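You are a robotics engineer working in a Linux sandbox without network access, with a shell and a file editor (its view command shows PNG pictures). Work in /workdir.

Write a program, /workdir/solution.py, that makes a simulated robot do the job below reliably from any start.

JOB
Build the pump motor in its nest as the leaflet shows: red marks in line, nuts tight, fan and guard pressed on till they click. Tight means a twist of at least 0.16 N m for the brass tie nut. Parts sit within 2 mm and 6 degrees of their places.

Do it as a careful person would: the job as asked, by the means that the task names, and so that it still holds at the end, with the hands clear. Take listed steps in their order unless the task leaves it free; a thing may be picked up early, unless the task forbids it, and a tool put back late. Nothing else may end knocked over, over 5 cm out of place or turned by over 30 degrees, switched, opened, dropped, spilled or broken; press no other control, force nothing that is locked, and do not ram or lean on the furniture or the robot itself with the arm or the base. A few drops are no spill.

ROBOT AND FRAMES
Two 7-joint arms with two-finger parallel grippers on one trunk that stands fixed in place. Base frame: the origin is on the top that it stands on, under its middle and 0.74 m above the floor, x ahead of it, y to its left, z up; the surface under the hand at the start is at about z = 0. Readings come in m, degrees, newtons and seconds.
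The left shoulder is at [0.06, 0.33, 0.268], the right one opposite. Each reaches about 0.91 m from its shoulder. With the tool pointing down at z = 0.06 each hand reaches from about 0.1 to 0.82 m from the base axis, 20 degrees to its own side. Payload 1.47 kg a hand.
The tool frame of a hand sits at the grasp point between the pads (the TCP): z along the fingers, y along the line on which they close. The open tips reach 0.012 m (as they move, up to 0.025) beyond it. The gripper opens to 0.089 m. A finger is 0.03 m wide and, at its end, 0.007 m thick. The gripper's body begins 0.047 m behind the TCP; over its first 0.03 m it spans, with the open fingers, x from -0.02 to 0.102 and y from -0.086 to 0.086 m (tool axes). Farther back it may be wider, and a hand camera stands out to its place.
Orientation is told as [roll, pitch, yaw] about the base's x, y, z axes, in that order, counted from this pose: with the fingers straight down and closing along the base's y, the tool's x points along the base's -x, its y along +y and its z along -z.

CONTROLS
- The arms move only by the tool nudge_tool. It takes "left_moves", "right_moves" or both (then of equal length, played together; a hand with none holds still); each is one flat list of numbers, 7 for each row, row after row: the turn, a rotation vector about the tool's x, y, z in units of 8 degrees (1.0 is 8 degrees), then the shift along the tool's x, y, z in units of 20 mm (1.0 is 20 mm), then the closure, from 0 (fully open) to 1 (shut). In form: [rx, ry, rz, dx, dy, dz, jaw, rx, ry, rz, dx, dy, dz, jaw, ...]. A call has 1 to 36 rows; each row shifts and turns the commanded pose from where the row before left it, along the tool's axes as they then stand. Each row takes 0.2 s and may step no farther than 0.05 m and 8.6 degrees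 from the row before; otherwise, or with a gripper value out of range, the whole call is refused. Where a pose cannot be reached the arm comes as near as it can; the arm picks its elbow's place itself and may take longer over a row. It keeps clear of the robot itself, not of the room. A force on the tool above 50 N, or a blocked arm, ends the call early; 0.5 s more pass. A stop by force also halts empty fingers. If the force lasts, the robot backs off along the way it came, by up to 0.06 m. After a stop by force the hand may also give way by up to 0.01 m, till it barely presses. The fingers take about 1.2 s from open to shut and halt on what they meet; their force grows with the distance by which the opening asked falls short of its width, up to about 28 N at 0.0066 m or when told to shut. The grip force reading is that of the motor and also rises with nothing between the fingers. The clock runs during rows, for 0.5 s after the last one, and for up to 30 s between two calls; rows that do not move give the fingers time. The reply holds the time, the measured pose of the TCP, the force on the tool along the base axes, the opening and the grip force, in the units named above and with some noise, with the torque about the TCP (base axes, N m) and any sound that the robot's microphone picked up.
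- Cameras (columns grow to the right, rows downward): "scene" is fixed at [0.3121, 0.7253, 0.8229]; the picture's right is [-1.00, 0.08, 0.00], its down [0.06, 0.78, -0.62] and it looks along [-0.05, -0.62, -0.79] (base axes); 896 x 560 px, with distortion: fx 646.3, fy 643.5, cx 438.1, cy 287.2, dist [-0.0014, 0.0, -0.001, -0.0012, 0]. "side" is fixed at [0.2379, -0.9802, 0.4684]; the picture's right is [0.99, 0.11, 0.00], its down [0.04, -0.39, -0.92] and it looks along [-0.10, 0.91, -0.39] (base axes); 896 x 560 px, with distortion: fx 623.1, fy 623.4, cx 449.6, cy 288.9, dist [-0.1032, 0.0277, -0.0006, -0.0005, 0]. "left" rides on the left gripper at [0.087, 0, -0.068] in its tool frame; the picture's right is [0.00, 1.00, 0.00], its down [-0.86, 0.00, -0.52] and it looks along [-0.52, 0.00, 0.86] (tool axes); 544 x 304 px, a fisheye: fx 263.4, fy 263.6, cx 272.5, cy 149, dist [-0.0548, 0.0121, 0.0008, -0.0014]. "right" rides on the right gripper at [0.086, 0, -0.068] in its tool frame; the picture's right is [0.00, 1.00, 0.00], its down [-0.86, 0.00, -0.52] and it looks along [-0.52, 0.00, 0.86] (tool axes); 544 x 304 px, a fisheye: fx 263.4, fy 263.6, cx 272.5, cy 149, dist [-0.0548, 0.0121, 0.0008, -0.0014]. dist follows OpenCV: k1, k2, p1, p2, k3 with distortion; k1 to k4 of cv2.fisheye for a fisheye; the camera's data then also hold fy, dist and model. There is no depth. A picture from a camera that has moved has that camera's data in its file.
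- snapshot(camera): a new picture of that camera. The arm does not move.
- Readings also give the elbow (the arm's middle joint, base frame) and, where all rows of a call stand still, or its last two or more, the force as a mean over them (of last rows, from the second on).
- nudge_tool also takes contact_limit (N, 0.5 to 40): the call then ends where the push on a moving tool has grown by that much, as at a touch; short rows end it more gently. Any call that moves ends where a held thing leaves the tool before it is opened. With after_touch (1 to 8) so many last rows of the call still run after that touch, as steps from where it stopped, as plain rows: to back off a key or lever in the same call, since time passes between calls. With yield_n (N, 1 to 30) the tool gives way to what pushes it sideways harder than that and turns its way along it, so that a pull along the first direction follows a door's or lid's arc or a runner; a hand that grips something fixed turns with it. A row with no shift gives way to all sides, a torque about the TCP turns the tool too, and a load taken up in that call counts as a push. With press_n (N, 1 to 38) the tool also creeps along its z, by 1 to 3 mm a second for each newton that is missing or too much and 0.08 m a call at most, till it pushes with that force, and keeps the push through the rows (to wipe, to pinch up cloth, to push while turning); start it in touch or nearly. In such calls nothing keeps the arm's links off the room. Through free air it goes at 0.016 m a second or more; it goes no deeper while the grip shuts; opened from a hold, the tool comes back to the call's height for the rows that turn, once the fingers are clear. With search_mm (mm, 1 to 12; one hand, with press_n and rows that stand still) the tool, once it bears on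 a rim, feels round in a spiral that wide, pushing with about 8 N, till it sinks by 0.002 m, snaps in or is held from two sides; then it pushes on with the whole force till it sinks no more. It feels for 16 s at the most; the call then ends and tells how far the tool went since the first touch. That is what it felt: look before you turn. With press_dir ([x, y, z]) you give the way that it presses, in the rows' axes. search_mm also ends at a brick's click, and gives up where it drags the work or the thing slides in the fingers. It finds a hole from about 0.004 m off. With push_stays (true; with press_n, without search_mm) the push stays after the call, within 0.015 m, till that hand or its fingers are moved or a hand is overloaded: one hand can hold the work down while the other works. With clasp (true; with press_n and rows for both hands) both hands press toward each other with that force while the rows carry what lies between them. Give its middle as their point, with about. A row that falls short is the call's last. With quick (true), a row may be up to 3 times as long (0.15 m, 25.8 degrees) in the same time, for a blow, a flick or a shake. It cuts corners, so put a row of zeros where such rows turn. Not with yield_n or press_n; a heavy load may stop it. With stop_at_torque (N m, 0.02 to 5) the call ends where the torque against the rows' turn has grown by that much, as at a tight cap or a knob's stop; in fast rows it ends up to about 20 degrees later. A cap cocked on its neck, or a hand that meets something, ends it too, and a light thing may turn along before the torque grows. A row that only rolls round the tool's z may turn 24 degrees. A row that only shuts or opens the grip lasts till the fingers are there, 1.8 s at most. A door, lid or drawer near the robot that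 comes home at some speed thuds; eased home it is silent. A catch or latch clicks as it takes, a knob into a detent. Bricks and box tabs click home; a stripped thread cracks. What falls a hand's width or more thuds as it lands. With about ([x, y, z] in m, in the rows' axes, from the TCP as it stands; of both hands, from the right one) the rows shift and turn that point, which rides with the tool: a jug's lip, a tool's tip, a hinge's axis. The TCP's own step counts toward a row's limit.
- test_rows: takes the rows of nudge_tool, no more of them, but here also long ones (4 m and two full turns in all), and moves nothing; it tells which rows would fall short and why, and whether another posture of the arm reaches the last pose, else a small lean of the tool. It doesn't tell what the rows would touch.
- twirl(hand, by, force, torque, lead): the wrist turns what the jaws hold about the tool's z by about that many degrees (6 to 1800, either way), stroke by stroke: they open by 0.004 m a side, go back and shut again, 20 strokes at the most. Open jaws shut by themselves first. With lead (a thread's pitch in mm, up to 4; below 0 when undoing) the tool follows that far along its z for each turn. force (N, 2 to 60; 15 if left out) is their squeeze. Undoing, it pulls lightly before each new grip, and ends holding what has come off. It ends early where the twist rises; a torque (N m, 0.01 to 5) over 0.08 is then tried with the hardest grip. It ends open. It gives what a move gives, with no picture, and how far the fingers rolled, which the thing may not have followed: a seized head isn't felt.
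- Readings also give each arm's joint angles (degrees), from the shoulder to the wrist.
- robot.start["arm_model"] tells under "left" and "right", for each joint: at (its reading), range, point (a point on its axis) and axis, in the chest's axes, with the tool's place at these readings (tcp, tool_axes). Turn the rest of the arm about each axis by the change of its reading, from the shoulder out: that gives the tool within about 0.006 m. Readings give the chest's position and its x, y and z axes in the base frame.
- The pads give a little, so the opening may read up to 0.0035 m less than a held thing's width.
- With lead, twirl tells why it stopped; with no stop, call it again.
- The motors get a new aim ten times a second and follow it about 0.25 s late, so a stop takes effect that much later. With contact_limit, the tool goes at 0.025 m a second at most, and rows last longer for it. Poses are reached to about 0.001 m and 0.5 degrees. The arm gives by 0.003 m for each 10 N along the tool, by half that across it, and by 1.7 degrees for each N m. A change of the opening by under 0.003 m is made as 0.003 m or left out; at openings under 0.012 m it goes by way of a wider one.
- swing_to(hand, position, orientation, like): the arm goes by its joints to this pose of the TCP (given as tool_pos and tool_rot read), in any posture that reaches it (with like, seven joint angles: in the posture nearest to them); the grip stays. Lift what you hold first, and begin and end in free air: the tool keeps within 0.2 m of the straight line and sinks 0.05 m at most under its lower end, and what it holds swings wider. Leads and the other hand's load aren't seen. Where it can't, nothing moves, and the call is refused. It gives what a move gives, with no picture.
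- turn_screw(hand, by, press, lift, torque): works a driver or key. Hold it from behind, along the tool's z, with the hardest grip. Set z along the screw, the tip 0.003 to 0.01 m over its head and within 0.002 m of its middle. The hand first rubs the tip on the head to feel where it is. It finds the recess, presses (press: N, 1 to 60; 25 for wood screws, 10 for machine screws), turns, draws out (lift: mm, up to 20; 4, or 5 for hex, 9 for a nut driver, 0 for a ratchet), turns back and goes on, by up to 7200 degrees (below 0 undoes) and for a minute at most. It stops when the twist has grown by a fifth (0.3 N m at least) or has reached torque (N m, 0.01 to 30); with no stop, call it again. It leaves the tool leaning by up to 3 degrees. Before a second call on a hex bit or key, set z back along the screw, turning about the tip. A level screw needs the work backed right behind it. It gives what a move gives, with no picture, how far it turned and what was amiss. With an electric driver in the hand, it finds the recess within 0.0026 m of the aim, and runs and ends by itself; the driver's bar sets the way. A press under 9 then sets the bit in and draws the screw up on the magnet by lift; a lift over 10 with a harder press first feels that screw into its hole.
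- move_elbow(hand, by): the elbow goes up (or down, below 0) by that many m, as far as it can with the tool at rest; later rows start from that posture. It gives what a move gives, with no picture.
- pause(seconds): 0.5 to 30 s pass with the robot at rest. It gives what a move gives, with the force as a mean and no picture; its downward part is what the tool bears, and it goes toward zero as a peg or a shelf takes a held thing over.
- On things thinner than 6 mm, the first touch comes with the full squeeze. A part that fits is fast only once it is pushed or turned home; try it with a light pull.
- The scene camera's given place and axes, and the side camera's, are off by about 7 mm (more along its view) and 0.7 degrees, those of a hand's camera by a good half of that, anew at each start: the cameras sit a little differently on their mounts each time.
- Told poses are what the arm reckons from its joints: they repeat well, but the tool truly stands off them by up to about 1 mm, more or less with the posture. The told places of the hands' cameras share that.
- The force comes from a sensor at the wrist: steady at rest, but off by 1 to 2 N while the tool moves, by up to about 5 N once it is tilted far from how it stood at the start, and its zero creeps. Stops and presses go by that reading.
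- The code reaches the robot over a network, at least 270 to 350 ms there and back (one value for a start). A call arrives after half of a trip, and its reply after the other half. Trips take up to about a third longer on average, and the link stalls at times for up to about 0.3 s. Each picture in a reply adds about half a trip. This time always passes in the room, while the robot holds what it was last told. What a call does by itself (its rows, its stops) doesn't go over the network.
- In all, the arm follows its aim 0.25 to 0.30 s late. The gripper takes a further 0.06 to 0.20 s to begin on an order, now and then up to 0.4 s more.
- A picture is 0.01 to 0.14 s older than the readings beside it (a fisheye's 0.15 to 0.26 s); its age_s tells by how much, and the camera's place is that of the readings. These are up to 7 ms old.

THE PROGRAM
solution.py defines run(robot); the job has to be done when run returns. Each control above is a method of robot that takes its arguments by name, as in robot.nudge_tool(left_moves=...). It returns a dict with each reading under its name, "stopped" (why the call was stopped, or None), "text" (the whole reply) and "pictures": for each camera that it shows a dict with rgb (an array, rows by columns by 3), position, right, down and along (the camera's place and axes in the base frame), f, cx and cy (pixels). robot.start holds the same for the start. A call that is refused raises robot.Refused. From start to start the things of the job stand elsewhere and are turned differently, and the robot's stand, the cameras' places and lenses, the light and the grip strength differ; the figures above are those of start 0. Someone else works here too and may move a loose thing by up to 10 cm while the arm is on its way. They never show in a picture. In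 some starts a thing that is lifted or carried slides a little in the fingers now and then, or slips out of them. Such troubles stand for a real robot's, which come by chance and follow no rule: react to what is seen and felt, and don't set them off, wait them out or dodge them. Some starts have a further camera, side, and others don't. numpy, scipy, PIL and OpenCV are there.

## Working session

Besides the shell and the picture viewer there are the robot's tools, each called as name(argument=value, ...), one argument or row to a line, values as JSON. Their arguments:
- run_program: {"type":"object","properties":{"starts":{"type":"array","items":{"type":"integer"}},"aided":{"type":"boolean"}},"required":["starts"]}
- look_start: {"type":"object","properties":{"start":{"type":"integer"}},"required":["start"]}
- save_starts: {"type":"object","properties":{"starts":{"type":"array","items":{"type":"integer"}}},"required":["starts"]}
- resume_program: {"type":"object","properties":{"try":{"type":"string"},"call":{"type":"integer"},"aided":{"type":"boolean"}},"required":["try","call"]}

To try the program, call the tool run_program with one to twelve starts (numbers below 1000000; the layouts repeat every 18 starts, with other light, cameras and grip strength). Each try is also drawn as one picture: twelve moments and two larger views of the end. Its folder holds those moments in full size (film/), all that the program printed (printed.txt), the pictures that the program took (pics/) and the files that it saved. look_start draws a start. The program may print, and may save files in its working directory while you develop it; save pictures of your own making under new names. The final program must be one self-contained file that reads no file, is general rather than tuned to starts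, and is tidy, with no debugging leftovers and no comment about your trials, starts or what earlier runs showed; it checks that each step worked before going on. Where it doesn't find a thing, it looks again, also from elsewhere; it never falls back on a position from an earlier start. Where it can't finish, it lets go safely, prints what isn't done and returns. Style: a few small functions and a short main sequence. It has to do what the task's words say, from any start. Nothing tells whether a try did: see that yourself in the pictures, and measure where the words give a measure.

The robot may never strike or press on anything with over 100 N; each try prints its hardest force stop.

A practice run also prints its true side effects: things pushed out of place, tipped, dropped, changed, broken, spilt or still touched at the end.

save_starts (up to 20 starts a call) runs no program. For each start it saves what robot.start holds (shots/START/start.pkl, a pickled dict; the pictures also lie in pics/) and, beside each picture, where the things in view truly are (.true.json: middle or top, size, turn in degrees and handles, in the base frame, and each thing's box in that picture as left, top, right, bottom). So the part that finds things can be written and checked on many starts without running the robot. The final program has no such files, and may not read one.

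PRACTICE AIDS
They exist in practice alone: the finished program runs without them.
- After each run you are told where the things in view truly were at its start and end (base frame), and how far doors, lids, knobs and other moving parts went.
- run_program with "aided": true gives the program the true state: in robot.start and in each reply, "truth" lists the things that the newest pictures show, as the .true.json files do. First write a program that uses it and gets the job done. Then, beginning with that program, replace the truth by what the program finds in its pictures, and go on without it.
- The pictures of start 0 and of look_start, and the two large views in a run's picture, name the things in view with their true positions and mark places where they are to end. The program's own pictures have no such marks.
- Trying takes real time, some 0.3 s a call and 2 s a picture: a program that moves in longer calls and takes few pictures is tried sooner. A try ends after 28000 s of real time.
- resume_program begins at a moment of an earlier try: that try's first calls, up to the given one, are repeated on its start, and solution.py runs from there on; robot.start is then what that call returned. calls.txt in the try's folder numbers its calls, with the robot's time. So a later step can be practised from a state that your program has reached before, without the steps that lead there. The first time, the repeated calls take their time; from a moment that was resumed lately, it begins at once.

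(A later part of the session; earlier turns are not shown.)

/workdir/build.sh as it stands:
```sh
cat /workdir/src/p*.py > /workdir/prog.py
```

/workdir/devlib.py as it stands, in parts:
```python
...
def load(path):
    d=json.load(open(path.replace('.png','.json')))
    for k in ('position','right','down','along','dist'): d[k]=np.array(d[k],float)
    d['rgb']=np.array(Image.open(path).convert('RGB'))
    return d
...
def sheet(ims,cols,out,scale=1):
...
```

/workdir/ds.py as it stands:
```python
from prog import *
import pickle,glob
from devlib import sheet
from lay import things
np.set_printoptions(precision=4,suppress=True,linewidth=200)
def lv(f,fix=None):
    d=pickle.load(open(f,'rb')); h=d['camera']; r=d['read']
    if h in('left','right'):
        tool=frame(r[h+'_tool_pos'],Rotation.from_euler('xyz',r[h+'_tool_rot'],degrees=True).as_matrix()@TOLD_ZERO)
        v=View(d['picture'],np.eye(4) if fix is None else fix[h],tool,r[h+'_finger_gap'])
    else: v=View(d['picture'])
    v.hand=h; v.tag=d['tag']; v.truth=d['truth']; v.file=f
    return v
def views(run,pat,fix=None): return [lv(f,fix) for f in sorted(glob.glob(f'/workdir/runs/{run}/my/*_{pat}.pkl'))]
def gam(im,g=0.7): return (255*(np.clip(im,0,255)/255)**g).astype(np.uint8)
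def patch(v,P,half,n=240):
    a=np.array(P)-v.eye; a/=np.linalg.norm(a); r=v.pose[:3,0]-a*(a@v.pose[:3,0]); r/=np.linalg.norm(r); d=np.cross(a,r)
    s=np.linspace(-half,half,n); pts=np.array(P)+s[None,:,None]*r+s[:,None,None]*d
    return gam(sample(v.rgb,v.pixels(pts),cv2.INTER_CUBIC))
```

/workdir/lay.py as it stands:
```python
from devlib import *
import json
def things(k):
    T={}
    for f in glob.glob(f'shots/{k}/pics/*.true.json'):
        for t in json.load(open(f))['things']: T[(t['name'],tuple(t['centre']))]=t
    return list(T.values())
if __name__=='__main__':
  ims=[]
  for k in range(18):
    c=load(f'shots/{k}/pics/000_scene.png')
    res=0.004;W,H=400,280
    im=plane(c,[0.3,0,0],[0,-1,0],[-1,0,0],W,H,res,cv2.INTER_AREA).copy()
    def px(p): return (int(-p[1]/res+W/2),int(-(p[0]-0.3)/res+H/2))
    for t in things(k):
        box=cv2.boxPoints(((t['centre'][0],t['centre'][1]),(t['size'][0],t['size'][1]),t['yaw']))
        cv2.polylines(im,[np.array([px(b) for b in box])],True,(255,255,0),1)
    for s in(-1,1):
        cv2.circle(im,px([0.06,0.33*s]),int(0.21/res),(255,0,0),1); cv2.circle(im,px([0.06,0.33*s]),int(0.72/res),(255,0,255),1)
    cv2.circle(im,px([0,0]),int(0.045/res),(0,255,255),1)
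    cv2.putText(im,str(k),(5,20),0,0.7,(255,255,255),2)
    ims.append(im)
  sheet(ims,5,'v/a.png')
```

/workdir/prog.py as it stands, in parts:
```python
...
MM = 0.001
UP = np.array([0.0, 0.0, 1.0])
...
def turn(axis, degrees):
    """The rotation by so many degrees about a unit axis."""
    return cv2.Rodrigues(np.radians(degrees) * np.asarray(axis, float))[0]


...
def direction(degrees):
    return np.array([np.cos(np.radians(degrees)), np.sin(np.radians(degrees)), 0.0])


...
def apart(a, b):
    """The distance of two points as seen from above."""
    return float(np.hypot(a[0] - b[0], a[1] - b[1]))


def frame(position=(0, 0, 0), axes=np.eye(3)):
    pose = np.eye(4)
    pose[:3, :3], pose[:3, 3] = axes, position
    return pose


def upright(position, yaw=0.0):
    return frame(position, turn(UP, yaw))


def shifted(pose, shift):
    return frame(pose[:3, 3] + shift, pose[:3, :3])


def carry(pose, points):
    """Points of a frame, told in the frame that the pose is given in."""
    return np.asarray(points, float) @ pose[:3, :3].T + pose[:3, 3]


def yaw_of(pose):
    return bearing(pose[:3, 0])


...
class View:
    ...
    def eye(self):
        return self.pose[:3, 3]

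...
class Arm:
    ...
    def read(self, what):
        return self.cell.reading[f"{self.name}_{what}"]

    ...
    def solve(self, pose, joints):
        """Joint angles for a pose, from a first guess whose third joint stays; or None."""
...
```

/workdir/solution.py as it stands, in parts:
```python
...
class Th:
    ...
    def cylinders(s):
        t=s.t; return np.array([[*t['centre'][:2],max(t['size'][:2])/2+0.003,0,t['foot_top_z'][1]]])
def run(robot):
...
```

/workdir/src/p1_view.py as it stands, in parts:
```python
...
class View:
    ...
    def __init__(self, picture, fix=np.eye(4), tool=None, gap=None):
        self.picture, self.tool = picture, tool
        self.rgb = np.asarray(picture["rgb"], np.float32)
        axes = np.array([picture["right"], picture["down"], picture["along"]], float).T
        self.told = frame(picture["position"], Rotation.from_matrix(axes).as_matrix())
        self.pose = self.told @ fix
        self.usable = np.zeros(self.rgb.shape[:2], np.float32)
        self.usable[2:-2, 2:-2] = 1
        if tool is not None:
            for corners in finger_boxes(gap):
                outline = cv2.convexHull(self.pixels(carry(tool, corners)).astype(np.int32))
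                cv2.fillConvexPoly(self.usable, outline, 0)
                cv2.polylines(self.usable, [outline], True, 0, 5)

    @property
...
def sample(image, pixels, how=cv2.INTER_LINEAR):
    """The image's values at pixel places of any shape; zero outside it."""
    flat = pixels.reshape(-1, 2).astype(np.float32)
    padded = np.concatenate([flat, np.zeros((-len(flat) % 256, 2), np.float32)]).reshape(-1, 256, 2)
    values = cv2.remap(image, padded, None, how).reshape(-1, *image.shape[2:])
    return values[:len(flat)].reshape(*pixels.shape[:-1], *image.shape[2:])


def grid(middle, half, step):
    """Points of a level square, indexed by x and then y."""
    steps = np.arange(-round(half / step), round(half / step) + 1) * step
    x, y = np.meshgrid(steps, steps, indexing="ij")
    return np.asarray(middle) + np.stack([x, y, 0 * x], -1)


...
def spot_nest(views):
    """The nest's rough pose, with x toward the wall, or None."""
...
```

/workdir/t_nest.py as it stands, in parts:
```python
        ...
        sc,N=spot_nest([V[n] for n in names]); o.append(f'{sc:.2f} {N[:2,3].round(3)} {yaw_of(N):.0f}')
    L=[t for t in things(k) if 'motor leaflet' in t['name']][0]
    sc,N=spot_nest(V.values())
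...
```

```bash
cd /workdir; grep -n -B3 -A3 REFUSED runs/010_start34/log.txt | head -24 | cut -c1-200; python - <<'E'
from ds import *
V=views('010_start18','calleft*')
sheet([gam(v.rgb) for v in V],3,'v/a.png',1.15)
E
```

```text
10-9 snap left calleft3
11-10 17.7 swing l  p[252.6, -180.5, 86.5] r[0.2, 20.1, 144.0] F[0.3, -0.1, 0.1] gap88.7 q[72, 18, -1, 125, -29, 23, 60] 
12-11 snap left calleft4
13:12 swing_to REFUSED it found no way there; nothing moved {'position': [0.265, -0.262, 0.086], 'like': [76.408, 51.273, 0.0, 63.63, -15.454, 78.714, 135.048]}
14:13 swing_to REFUSED it found no way there; nothing moved {'position': [0.279, -0.27, 0.086], 'like': [74.463, 60.48, 0.0, 46.735, -11.816, 89.05, 145.132]}
15:14 swing_to REFUSED it found no way there; nothing moved {'position': [0.265, -0.262, 0.116], 'like': [76.516, 49.635, 0.0, 61.57, -15.264, 82.306, 134.152]}
16-15 22.1 swing l  p[278.8, -269.8, 115.8] r[0.1, 20.1, -111.2] F[0.4, 0.3, 0.0] gap88.7 q[76, 60, -2, 43, -10, 93, 144] 
17-16 snap left calleft5
18-17 26.9 swing r  p[373.5, -432.0, 219.9] r[10.1, 5.1, 95.6] F[-0.2, -0.1, -0.2] gap88.7 q[-12, -20, 0, 138, -9, 71, 76] 
19:18 swing_to REFUSED it found no way there; nothing moved {'position': [0.304, -0.157, 0.086], 'like': [43.706, -6.692, 0.0, 149.22, -16.447, 53.777, 149.763]}
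20:19 swing_to REFUSED it found no way there; nothing moved {'position': [0.319, -0.16, 0.086], 'like': [39.636, -3.091, 0.0, 144.922, -12.237, 56.112, 157.474]}
21:20 swing_to REFUSED it found no way there; nothing moved {'position': [0.333, -0.167, 0.086], 'like': [10.163, -0.576, 25.0, 141.722, -7.833, 57.865, 164.8]}
22:21 swing_to REFUSED it found no way there; nothing moved {'position': [0.304, -0.157, 0.116], 'like': [44.119, -10.976, 0.0, 147.563, -15.233, 59.565, 148.129]}
23:22 swing_to REFUSED it found no way there; nothing moved {'position': [0.319, -0.16, 0.116], 'like': [39.912, -7.099, 0.0, 143.27, -11.435, 61.69, 156.325]}
24:23 swing_to REFUSED it found no way there; nothing moved {'position': [0.333, -0.167, 0.116], 'like': [35.334, -4.344, 0.0, 140.061, -7.617, 63.337, 164.292]}
25:24 swing_to REFUSED it found no way there; nothing moved {'position': [0.304, -0.157, 0.146], 'like': [44.475, -14.562, 0.0, 145.342, -14.341, 65.245, 146.736]}
26:25 swing_to REFUSED it found no way there; nothing moved {'position': [0.319, -0.16, 0.146], 'like': [40.155, -10.485, 0.0, 141.079, -10.835, 67.195, 155.323]}
27-NOLOOK calright0
28-26 43.4 swing r  p[477.9, -432.7, 293.0] r[0.0, -0.1, -170.9] F[-0.1, -0.1, 0.3] gap88.7 q[-12, -9, -2, 116, 0, 73, -22] 
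29-27 45.1 swing r  p[348.6, -355.5, 414.2] r[0.0, 0.2, -127.5] F[0.4, -0.3, 0.1] gap88.7 q[-4, -33, -1, 116, 0, 97, -57] 
30:28 swing_to REFUSED it found no way there; nothing moved {'position': [0.196, -0.12, 0.435], 'like': [57.195, -38.642, 0.0, 115.674, 0.001, 102.967, -56.282]}
31:29 swing_to REFUSED it found no way there; nothing moved {'position': [0.252, -0.182, 0.146], 'like': [53.921, -45.112, 0.0, 169.366, -23.91, 57.5, 101.607]}
32-30 52.1 swing r  p[308.4, -484.7, 311.3] r[-0.1, 0.0, 123.7] F[0.3, -0.1, -0.1] gap88.7 q[-33, -37, 0, 136, 0, 81, 24] 
33-31 53.7 swing r  p[186.9, -460.7, 316.7] r[-0.3, 0.3, 100.5] F[0.5, -0.6, 0.0] gap88.7 q[-45, -61, 0, 146, 0, 94, 34] 
```

View /workdir/v/a.png

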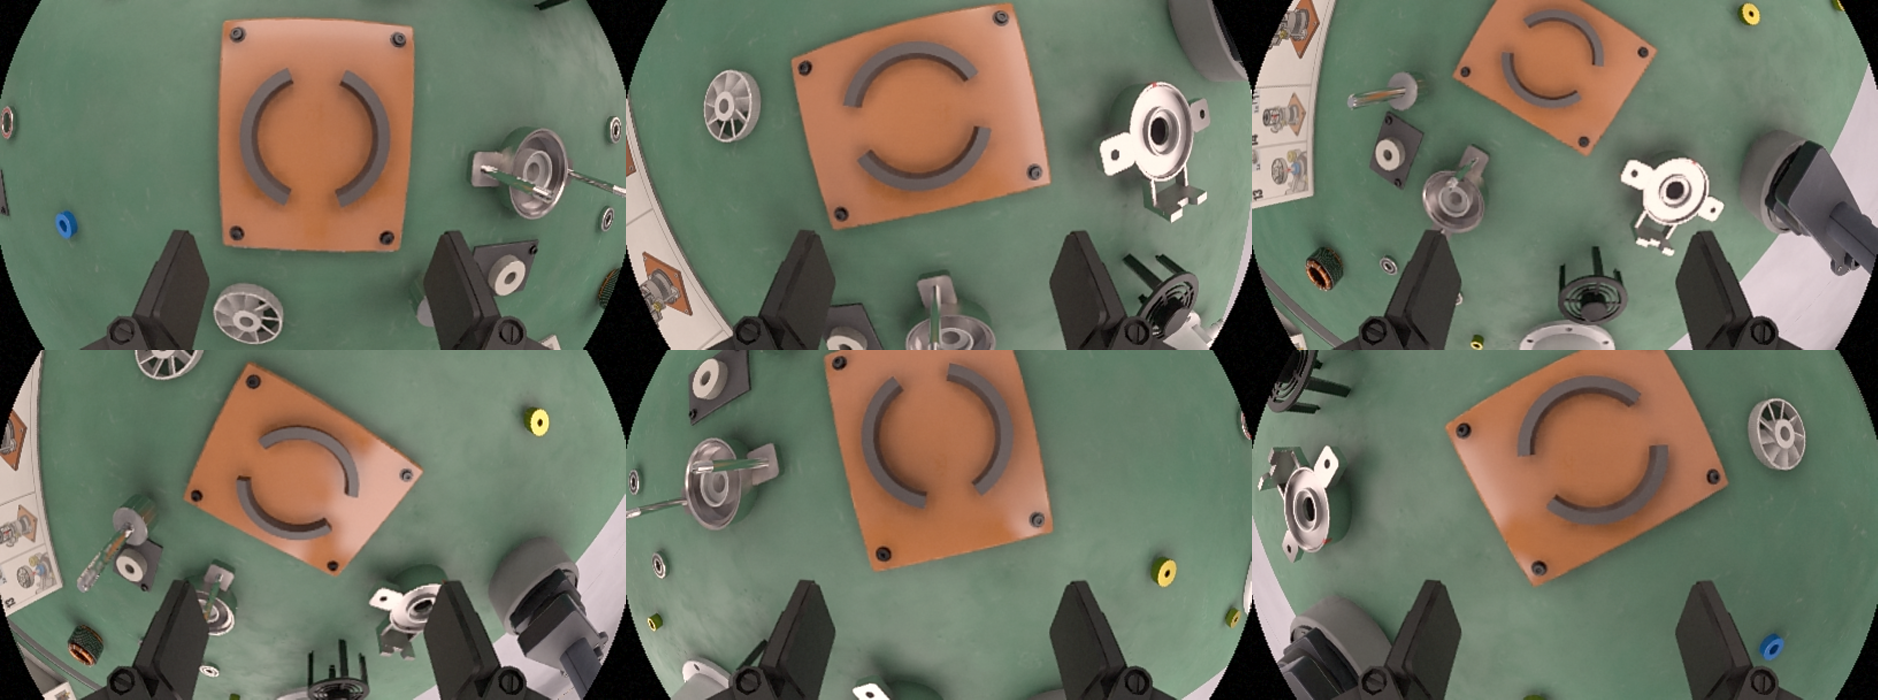

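```bash
cd /workdir; python - <<'E'
s=open('src/p1_view.py').read()
s=s.replace("""        self.usable[2:-2, 2:-2] = 1
        if tool is not None:
""","""        self.usable[2:-2, 2:-2] = 1
        smooth = cv2.GaussianBlur(self.rgb, (0, 0), 0.6)
        self.slopes = [cv2.Scharr(smooth, -1, *order) / 32 for order in ((1, 0), (0, 1))]
        if tool is not None:
            rows, columns = np.indices(self.usable.shape)
            self.usable[np.hypot(columns - picture["cx"], rows - picture["cy"]) > picture["f"]] = 0
""")
open('src/p1_view.py','w').write(s)
E
cat > src/p2_fit.py <<'E'

# ---------------------------------------------------------------- fitting outlines to pictures

# An outline is rows of: x, y, z of a point on a top edge, and x, y of the way that its wall faces.

def rim(radius, z, middle=(0, 0), inner=False, span=(0, 360)):
    """The top edge of a round wall; sizes in mm."""
    count = int(np.ceil((span[1] - span[0]) / 360 * np.clip(3 * radius, 12, 60)))
    out = np.array([direction(span[0] + (span[1] - span[0]) * (i + 0.5) / count)[:2] for i in range(count)])
    return np.column_stack([(middle + radius * out) * MM, np.full(count, z * MM), -out if inner else out])


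def edge(start, end, z):
    """The top edge of a straight wall that faces to the right of its run; sizes in mm."""
    run = np.subtract(end, start)
    count = int(np.ceil(np.hypot(*run) / 2.5))
    points = start + run * (np.arange(count)[:, None] + 0.5) / count
    return np.column_stack([points * MM, np.full(count, z * MM), np.tile([run[1], -run[0]] / np.hypot(*run), (count, 1))])


def mirrored(*outlines, signs=((1, 1), (1, -1))):
    outline = np.concatenate(outlines)
    return np.concatenate([outline * [x, y, 1, x, y] for x, y in signs])


ALL_ROUND = ((1, 1), (1, -1), (-1, 1), (-1, -1))


def edge_strength(view, pixels, normals):
    """How sharply the colour changes along the normals."""
    across = sum(sample(slope, pixels) * normals[..., i:i + 1] for i, slope in enumerate(view.slopes))
    return np.sqrt(np.mean(across ** 2, -1)) * (sample(view.usable, pixels) > 0.99)


def project_outline(view, camera, pose, outline):
    """The pixels of an outline's points and the picture's directions across it."""
    points = carry(pose, outline[:, :3])
    tangents = np.cross(UP, np.c_[outline[:, 3:], 0 * outline[:, 0]]) @ pose[:3, :3].T
    pixels = view.pixels(points, camera)
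    along = view.pixels(points + 0.2 * MM * tangents, camera) - pixels
    return pixels, along[:, ::-1] * [1, -1] / (np.linalg.norm(along, axis=1, keepdims=True) + 1e-9)


def nearest_edges(view, pixels, normals, reach):
    """How far along its normal each pixel is from a strong edge, and how much that edge counts."""
    steps = np.arange(-np.ceil(2 * reach) - 1, np.ceil(2 * reach) + 2) / 2
    strength = edge_strength(view, pixels[:, None] + steps[:, None] * normals[:, None], normals[:, None])
    before, here, after = strength[:, :-2], strength[:, 1:-1], strength[:, 2:]
    peaks = (here >= before) & (here > after) & (before > 0) & (after > 0)
    worth = peaks * here ** 2 / (here ** 2 + 16) * np.exp(-(steps[1:-1] / reach) ** 2)
    best = np.arange(len(pixels)), worth.argmax(1)
    between = (after - before)[best] / (2 * np.maximum((2 * here - before - after)[best], 1e-6))
    return steps[1:-1][best[1]] + np.clip(between, -1, 1) / 2, worth[best]


def fit_outline(views, outline, placing, spreads, reaches):
    """The values that lay an outline best on the edges in the views, and the share of it that lies on one.

    placing(values, view) gives the camera's and the part's pose; spreads tell how far from zero the values may be."""
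    spreads = np.array(spreads, float)
    values = np.zeros(len(spreads))
    for reach in reaches:
        normal, pull, support, seen = np.diag(0.25 / spreads ** 2), -0.25 * values / spreads ** 2, 0, 0
        for view in views:
            pixels, normals = project_outline(view, *placing(values, view), outline)
            misses, weights = nearest_edges(view, pixels, normals, reach)
            slopes = []
            for nudge in np.diag(spreads * 0.01):
                camera, pose = placing(values + nudge, view)
                slopes.append(np.sum((view.pixels(carry(pose, outline[:, :3]), camera) - pixels) * normals, 1))
            slopes = np.array(slopes) / (spreads[:, None] * 0.01)
            support += np.sum(weights * (np.abs(misses) < 0.8))
            seen += np.sum(sample(view.usable, pixels))
            weights /= 1 + (2.5 * misses / reach) ** 2
            normal, pull = normal + slopes * weights @ slopes.T, pull + slopes @ (weights * misses)
        values = values + np.linalg.solve(normal, pull)
    return values, support / max(seen, len(outline) / 2)


def small_motion(values):
    """A pose from a shift (m) and a rotation vector (degrees)."""
    return frame(values[:3], turn(values[3:6], 1))

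E
sh build.sh
cat > t_cal.py <<'E'
from ds import *
import sys
from scipy.optimize import least_squares
def nest_model(d):
    L,W,H,ri,ro,Ha,g,sx,sy,sr,sh=d
    def line(a,b,z,n):
        run=np.subtract(b,a); p=a+run*(np.arange(n)[:,None]+.5)/n
        return np.column_stack([p*MM,np.full(n,z*MM),np.tile([run[1],-run[0]]/np.hypot(*run),(n,1))])
    def arc(r,z,n,span,m=(0,0)):
        o=np.array([direction(span[0]+(span[1]-span[0])*(i+.5)/n)[:2] for i in range(n)]); return np.column_stack([(m+r*o)*MM,np.full(n,z*MM),o])
    u=direction(g)[:2]
    return mirrored(line((L,0),(L,W-4),H,15),line((L-4,W),(0,W),H,20),arc(ri,Ha,12,(g+5,90)),arc(ro,Ha,12,(g+5,90)),line(u*(ri+1),u*(ro-1),Ha,3),arc(sr,sh,12,(0,360),(sx,sy)),signs=ALL_ROUND)
def coarse(run):
    n=int(run.split('start')[1]); s=pickle.load(open(f'runs/{run}/my/start.pkl','rb'))
    V=views(run,'cal*'); L=[t for t in things(n%18) if 'motor leaflet' in t['name']][0]
    N=spot_nest(V[:3])[1]; return V,upright(N[:3,3],yaw_of(N)+round((L['yaw']+90-yaw_of(N))/90)*90)
if __name__=='__main__':
  V,N=coarse('010_start18'); v=V[0]
  im=gam(sample(v.rgb,v.pixels(carry(N,grid([0,0,0.008],0.08,0.0002))),cv2.INTER_CUBIC))
  im2=gam(sample(v.rgb,v.pixels(carry(N,grid([0,0,0.016],0.08,0.0002))),cv2.INTER_CUBIC))
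  for i in (im,im2):
    for a in range(0,801,50): i[a,::4]=255; i[::4,a]=255
  sheet([im,im2],2,'v/a.png',0.9)
E
python t_cal.py
```

```text
(no output)
```

View /workdir/v/a.png

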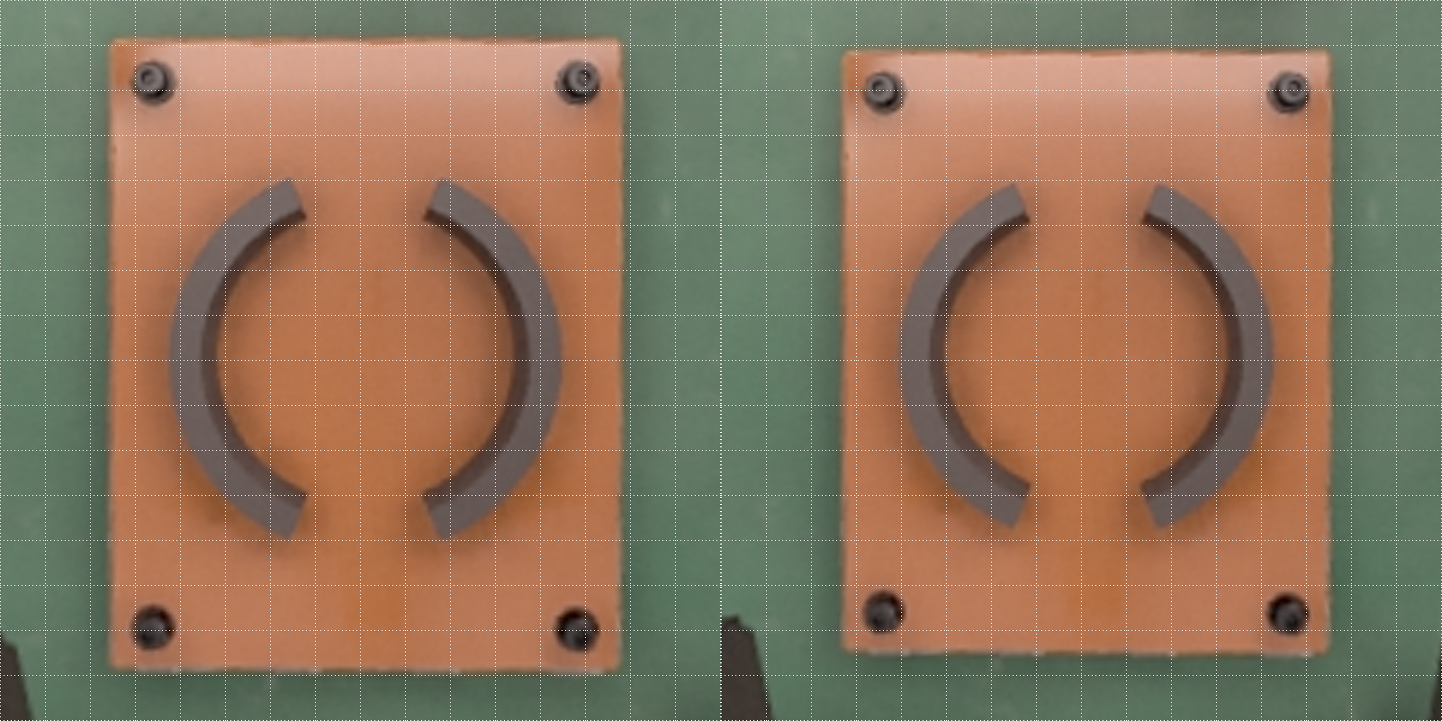

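```bash
cd /workdir; cat > devfit.py <<'E'
from ds import *
from scipy.optimize import least_squares
def line(a,b,z,n):
    run=np.subtract(b,a); p=a+run*(np.arange(n)[:,None]+.5)/n
    return np.column_stack([p*MM,np.full(n,z*MM),np.tile([run[1],-run[0]]/np.hypot(*run),(n,1))])
def arc(r,z,n,span=(0,360),m=(0,0),s=1):
    a=np.radians(span[0]+(span[1]-span[0])*(np.arange(n)+.5)/n); o=np.c_[np.cos(a),np.sin(a)]; return np.column_stack([(m+r*o)*MM,np.full(n,z*MM),s*o])
def joint(items,x0,spreads,reaches,fixed=()):
    """items: list of (view, fn(x)->(camera,pose,outline), used indices)"""
    x=np.array(x0,float); spreads=np.array(spreads,float)
    for reach in reaches:
        A=np.diag(0.25/spreads**2); b=-0.25*(x-x0)/spreads**2; rs=[]
        for v,fn,idx in items:
            cam,pose,o=fn(x); px,n=project_outline(v,cam,pose,o); m,w=nearest_edges(v,px,n,reach)
            J=[]
            for i in idx:
                y=x.copy(); y[i]+=spreads[i]*0.01; c2,p2,o2=fn(y); J.append(((v.pixels(carry(p2,o2[:,:3]),c2)-px)*n).sum(1)/(spreads[i]*0.01))
            J=np.array(J); rs.append(m[w>0.3]); w=w/(1+(2.5*m/reach)**2)
            A[np.ix_(idx,idx)]+=J*w@J.T; b[idx]+=J@(w*m)
        x=x+np.linalg.solve(A,b)
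    return x,rs
def draw(v,cam,pose,o,P,half,n=300):
    im=patch(v,P,half,n).copy()
    a=np.array(P)-v.eye; D=np.linalg.norm(a); a/=D; r=v.pose[:3,0]-a*(a@v.pose[:3,0]); r/=np.linalg.norm(r); d=np.cross(a,r)
    q=carry(v.pose@np.linalg.inv(cam)@pose,o[:,:3])-v.eye
    for u,w in zip(q@r/(q@a)*D,q@d/(q@a)*D): cv2.circle(im,(int(round((u/half+1)/2*(n-1))),int(round((w/half+1)/2*(n-1)))),0,(255,0,255),-1)
    return im
E
cat > t_cal.py <<'E'
from devfit import *
def nest_model(d):
    L,W,H,ri,ro,Ha,g,sx,sy,sr,rt=d
    return mirrored(line((L,0),(L,W-4),H,15),line((L-4,W),(0,W),H,20),arc(ri,H,12,(g+5,90),s=-1),arc(rt,Ha,12,(g+5,90),s=-1),arc(ro,Ha,12,(g+5,90)),line(direction(g)[:2]*(rt+1),direction(g)[:2]*(ro-1),Ha,3),arc(sr,H+1,12,(0,360),(sx,sy)),signs=ALL_ROUND)
def coarse(run):
    n=int(run.split('start')[1])
    V=views(run,'cal*'); L=[t for t in things(n%18) if 'motor leaflet' in t['name']][0]
    N=spot_nest(V[:3])[1]; return V,upright(N[:3,3],yaw_of(N)+round((L['yaw']+90-yaw_of(N))/90)*90)
if __name__=='__main__':
  for run in ('010_start18','010_start20','010_start22','010_start25','010_start31'):
    V,N=coarse(run)
    d0=[70,57,8,33,40.5,19,23,60.5,47,4.5,33]
    def fn(v):
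        k=11+(v.hand=='right')*9
        return (v,lambda x:(v.told@small_motion(x[k:k+6]),N@upright([x[k+6],x[k+7],0],x[k+8]),nest_model(x[:11])),list(range(11))+list(range(k,k+9)))
    sp=[.004]*3+[.5]*3+[.01,.01,3]
    x,rs=joint([fn(v) for v in V],d0+[0]*18,[.01]*11+sp*2,[16,12,8,6,4,3,3])
    x,rs=joint([fn(v) for v in V],x,[3]*11+sp*2,[3,3,2,2,1.5,1.5,1,1,1,1])
    print(run,x[:11].round(2)); print('   ',(x[11:].reshape(2,9)*[1e3,1e3,1e3,1,1,1,1e3,1e3,1]).round(2).tolist(),[round(float(np.median(abs(r))),2) for r in rs])
E
python t_cal.py
```

```text
010_start18 [67.28 54.51  9.67 31.53 39.92 18.2  22.35 58.01 45.02  4.55 33.3 ]
    [[-1.05, -1.28, 5.15, -0.43, -0.17, -0.16, -0.16, -0.53, -0.01], [-1.79, 3.33, 1.61, -0.04, -0.09, 0.33, -0.41, -0.4, -0.15]] [0.3, 0.21, 0.12, 0.2, 0.18, 0.2, 0.16, 0.19, 0.17, 0.22, 0.19, 0.14]
010_start20 [67.29 54.38 10.32 31.52 39.95 18.62 22.37 58.   44.94  4.54 33.3 ]
    [[-2.11, -2.54, 2.13, 0.05, 0.17, 0.08, 1.57, -3.55, -0.88], [-0.85, -5.95, 2.38, 0.22, 0.32, -0.02, 1.85, -2.18, -1.1]] [0.14, 0.16, 0.27, 0.16, 0.16, 0.17, 0.23, 0.13, 0.2, 0.27, 0.2]
010_start22 [67.6  54.72  9.78 31.63 40.17 17.79 22.5  58.19 45.12  4.4  33.45]
    [[-2.69, -1.59, 0.61, -0.29, 0.39, 0.21, 0.1, -4.88, -0.08], [5.38, 3.1, -1.56, 0.24, 0.09, 0.52, -0.35, -5.13, -0.4]] [0.15, 0.18, 0.14, 0.2, 0.24, 0.15, 0.15, 0.19, 0.17, 0.28, 0.22, 0.15]
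010_start25 [67.34 54.55  9.74 31.6  39.97 18.11 22.44 58.   45.04  4.46 33.32]
    [[1.43, -1.54, -7.56, 0.08, 0.48, 0.32, -0.18, -5.12, 0.17], [-4.71, -0.09, 0.81, -0.04, 0.08, 0.2, 0.38, -4.15, -0.08]] [0.19, 0.22, 0.16, 0.27, 0.17, 0.17, 0.21, 0.24, 0.27, 0.17, 0.17]
010_start31 [67.72 54.88 12.02 31.68 40.17 20.17 22.44 58.43 45.42  4.4  33.42]
    [[-2.57, 7.1, -12.19, 2.41, 0.5, 4.67, 5.23, -1.44, -5.6], [3.23, 0.53, -1.51, -0.69, -0.61, -0.12, 5.35, -4.58, -1.48]] [0.49, 0.19, 0.47, 0.39, 0.62, 0.34, 0.47, 0.16, 0.21, 0.31, 0.27]
```

```bash
cd /workdir; ls src
python - <<'E'
from t_cal import *
for run in ('010_start18','010_start20','010_start22','010_start25'):
    V,N=coarse(run)
    d0=[67.35,54.55,10,31.5,40,18,22.4,58,45,4.5,33.3]
    def fn(v):
        k=11+(v.hand=='right')*9
        return (v,lambda x:(v.told@small_motion(x[k:k+6]),N@upright([x[k+6],x[k+7],0],x[k+8]),nest_model(x[:11])),list(range(11))+list(range(k,k+9)))
    sp=[.004]*3+[.5]*3+[.01,.01,3]
    x,rs=joint([fn(v) for v in V],d0+[0]*18,[.01]*11+sp*2,[16,12,8,6,4,3,3,2,2,1.5,1,1])
    for H in (8,10):
        y=x.copy(); y[2]=H; y[5]=H+8
        y,rs=joint([fn(v) for v in V],y,[.01]*11+[.02]*3+[2]*3+[.01,.01,3]+[.02]*3+[2]*3+[.01,.01,3],[4,3,2,1.5,1,1,1])
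        print(run,H,(y[11:].reshape(2,9)*[1e3,1e3,1e3,1,1,1,1e3,1e3,1]).round(2).tolist(),round(float(np.mean([np.median(abs(r)) for r in rs])),3))
E
```

```text
p0_head.py
p1_view.py
p2_fit.py
p3_arm.py
p4_cell.py
010_start18 8 [[-0.99, -1.12, 6.92, -0.26, -0.2, -0.13, -0.19, -0.52, -0.04], [-1.77, 3.61, 3.47, 0.18, -0.1, 0.33, -0.43, -0.41, -0.15]] 0.221
010_start18 10 [[-1.08, -1.31, 4.82, -0.47, -0.15, -0.19, -0.16, -0.52, 0.03], [-1.77, 3.34, 1.3, -0.05, -0.11, 0.37, -0.41, -0.41, -0.18]] 0.197
010_start20 8 [[-2.29, -2.35, 4.49, 0.26, 0.18, 0.32, 1.51, -3.52, -1.1], [-0.9, -5.76, 4.66, 0.44, 0.34, -0.05, 1.85, -2.22, -1.06]] 0.23
010_start20 10 [[-2.16, -2.5, 2.38, 0.09, 0.16, 0.17, 1.54, -3.54, -0.96], [-0.95, -6.0, 2.58, 0.23, 0.37, -0.1, 1.87, -2.22, -1.0]] 0.205
010_start22 8 [[-2.67, -1.36, 3.16, -0.06, 0.39, 0.19, 0.14, -4.89, -0.07], [5.19, 3.27, 1.07, 0.45, 0.13, 0.57, -0.3, -5.22, -0.43]] 0.201
010_start22 10 [[-2.59, -1.64, 1.01, -0.29, 0.35, 0.24, 0.16, -4.88, -0.11], [5.37, 3.03, -1.14, 0.24, 0.09, 0.54, -0.3, -5.15, -0.42]] 0.189
010_start25 8 [[1.63, -1.27, -5.53, 0.28, 0.4, 0.4, -0.21, -5.04, 0.1], [-4.72, -0.02, 2.79, 0.11, 0.03, 0.53, 0.31, -4.14, -0.41]] 0.224
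010_start25 10 [[1.44, -1.54, -7.68, 0.08, 0.47, 0.33, -0.18, -5.12, 0.15], [-4.72, -0.16, 0.67, -0.06, 0.02, 0.57, 0.32, -4.15, -0.44]] 0.209
```

```bash
cd /workdir; python - <<'E'
s=open('src/p2_fit.py').read()
s+='''
def scan_outline(view, outline, pose, half, step, turns):
    """The pose near a given one, shifted and turned on the bench, at which most of an outline lies on edges."""
    shifts = grid([0, 0, 0], half, step).reshape(-1, 3)
    best = (-1.0, pose)
    for degrees in turns:
        turned = pose @ upright([0, 0, 0], degrees)
        _, normals = project_outline(view, view.pose, turned, outline)
        strength = edge_strength(view, view.pixels(carry(turned, outline[:, :3]) + shifts[:, None]), normals)
        scores = np.mean(strength / (strength + 5), 1)
        if scores.max() > best[0]:
            best = (scores.max(), shifted(turned, shifts[scores.argmax()]))
    return best[1]


PLATE = mirrored(edge((67.35, 0), (67.35, 50), 10), edge((63, 54.55), (0, 54.55), 10), signs=ALL_ROUND)
NEST = np.concatenate([PLATE, mirrored(
    rim(40, 18, span=(27, 90)), rim(33.3, 18, inner=True, span=(27, 90)), rim(31.5, 10, inner=True, span=(27, 90)),
    rim(4.5, 11, middle=(58, 45)), signs=ALL_ROUND)])


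def calibrate(views, nest):
    """From views of the nest: the correction of a hand camera's place, the nest's pose, and the fit's worth."""
    fix, found = np.eye(4), [scan_outline(view, NEST, nest, 20 * MM, 2 * MM, range(-8, 9, 2)) for view in views]
    nest = upright(np.median([pose[:3, 3] for pose in found], 0), np.median([yaw_of(pose) for pose in found]))

    def placing(values, view):
        return view.told @ fix @ small_motion(values), nest @ upright([*values[6:8], 0], values[8])

    for outline, reaches in ((PLATE, (14, 10, 8, 6, 4, 3)), (NEST, (3, 2, 1.5, 1, 1, 1))):
        values, worth = fit_outline(views, outline, placing, [5 * MM] * 3 + [0.6] * 3 + [5 * MM] * 2 + [2], reaches)
        fix, nest = fix @ small_motion(values), placing(values, views[0])[1]
    return fix, nest, worth

'''
open('src/p2_fit.py','w').write(s)
E
sh build.sh; cat > mkcal.py <<'E'
from t_cal import *
import time,sys
for d in sorted(glob.glob(f'runs/{sys.argv[1]}_*')):
    run=d[5:]; V,N=coarse(run); out={}
    for h in('left','right'):
        t=time.time(); W=[v for v in V if v.hand==h]
        if not W: out[h]=np.eye(4); print(run,h,'none'); continue
        fix,n,w=calibrate(W,N); out[h]=fix; out[h+'_nest']=n
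        print(run,h,len(W),(fix[:3,3]*1e3).round(1),np.degrees(cv2.Rodrigues(fix[:3,:3])[0][:,0]).round(2),(n[:2,3]*1e3).round(1),round(yaw_of(n),2),round(w,2),f'{time.time()-t:.1f}s')
    pickle.dump(out,open(f'{d}/cal.pkl','wb'))
E
python mkcal.py 010; python - <<'E'
from ds import *
ims=[]
for run in ('010_start18',):
    fix=pickle.load(open(f'runs/{run}/cal.pkl','rb')); T=things(int(run[9:])%18)
    seen=set()
    for v in views(run,'top_*',fix):
        name=v.tag[4:]
        if name in seen: continue
        seen.add(name)
        t=min([t for t in v.truth if t['name'].replace(' ','-')==name],key=lambda t:apart(t['centre'],v.eye))
        half=max(t['size'][:2])*0.62+0.003; z=min(t['foot_top_z'][1],0.045)
        im=patch(v,[*t['centre'][:2],z],half,360).copy(); cv2.putText(im,f'{name[-12:]} +-{half*1e3:.0f} z{z*1e3:.0f} off{apart(t["centre"],v.eye)*1e3:.0f}',(3,14),0,0.5,(255,255,0),1); ims.append(im)
sheet(ims,5,'v/a.png')
E
```

```text
010_start18 left 6 [-1.1 -1.3  4.7] [-0.47 -0.15 -0.2 ] [254.9  39.5] 0.03 0.78 1.1s
010_start18 right 6 [-1.8  3.3  1.3] [-0.06 -0.11  0.37] [254.6  39.6] -0.18 0.75 1.0s
010_start20 left 5 [-2.2 -2.6  2.3] [0.06 0.14 0.29] [278.6 201.4] -45.11 0.72 0.8s
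010_start20 right 6 [-0.9 -6.1  2.5] [ 0.2   0.33 -0.06] [279.8 202.1] -45.06 0.68 1.1s
010_start22 left 6 [-2.6 -1.7  1. ] [-0.29  0.35  0.25] [205.1  90.1] -0.12 0.77 1.1s
010_start22 right 6 [ 5.4  3.1 -1.1] [0.25 0.06 0.6 ] [204.7  89.9] -0.48 0.74 1.0s
010_start25 left 6 [ 1.4 -1.6 -7.7] [0.06 0.49 0.32] [ 254.8 -160.1] 0.16 0.72 0.9s
010_start25 right 5 [-4.7 -0.2  0.6] [-0.07 -0.    0.72] [ 255.3 -159.1] -0.59 0.71 0.7s
010_start29 left 5 [ 1.5  1.8 -2. ] [ 0.24  0.14 -0.88] [204.3 190.3] 0.58 0.77 0.8s
010_start29 right 5 [ 0.6  0.4 -8.4] [-0.36  0.22 -0.06] [205.4 190.8] -0.06 0.73 0.9s
010_start31 left 5 [  3.8  -4.5 -11.7] [0.12 0.32 0.57] [279.5 202. ] -45.43 0.8 0.9s
010_start31 right 6 [0.7 3.1 2.6] [-0.25  0.14 -0.28] [280.2 200.9] -45.14 0.73 1.1s
010_start32 left 5 [-0.8  0.7  6.5] [-0.02 -0.2   0.42] [204.3 190.2] -0.81 0.75 0.7s
010_start32 right 5 [ 2.4  2.  -1.2] [-0.31 -0.1   0.31] [205.8 190.9] -0.6 0.77 0.7s
010_start33 left 5 [-4.2 -1.3  6.4] [-0.12  0.41 -0.  ] [ 204.6 -210. ] 0.04 0.78 1.1s
010_start33 right 2 [-2.   1.1  1.2] [-0.38  0.33  0.03] [ 204.3 -210.6] -0.31 0.79 0.4s
010_start34 left 6 [0.  1.  2.9] [-0.34 -0.07 -0.46] [ 292.3 -215.9] 44.98 0.74 1.2s
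010_start34 right none
```

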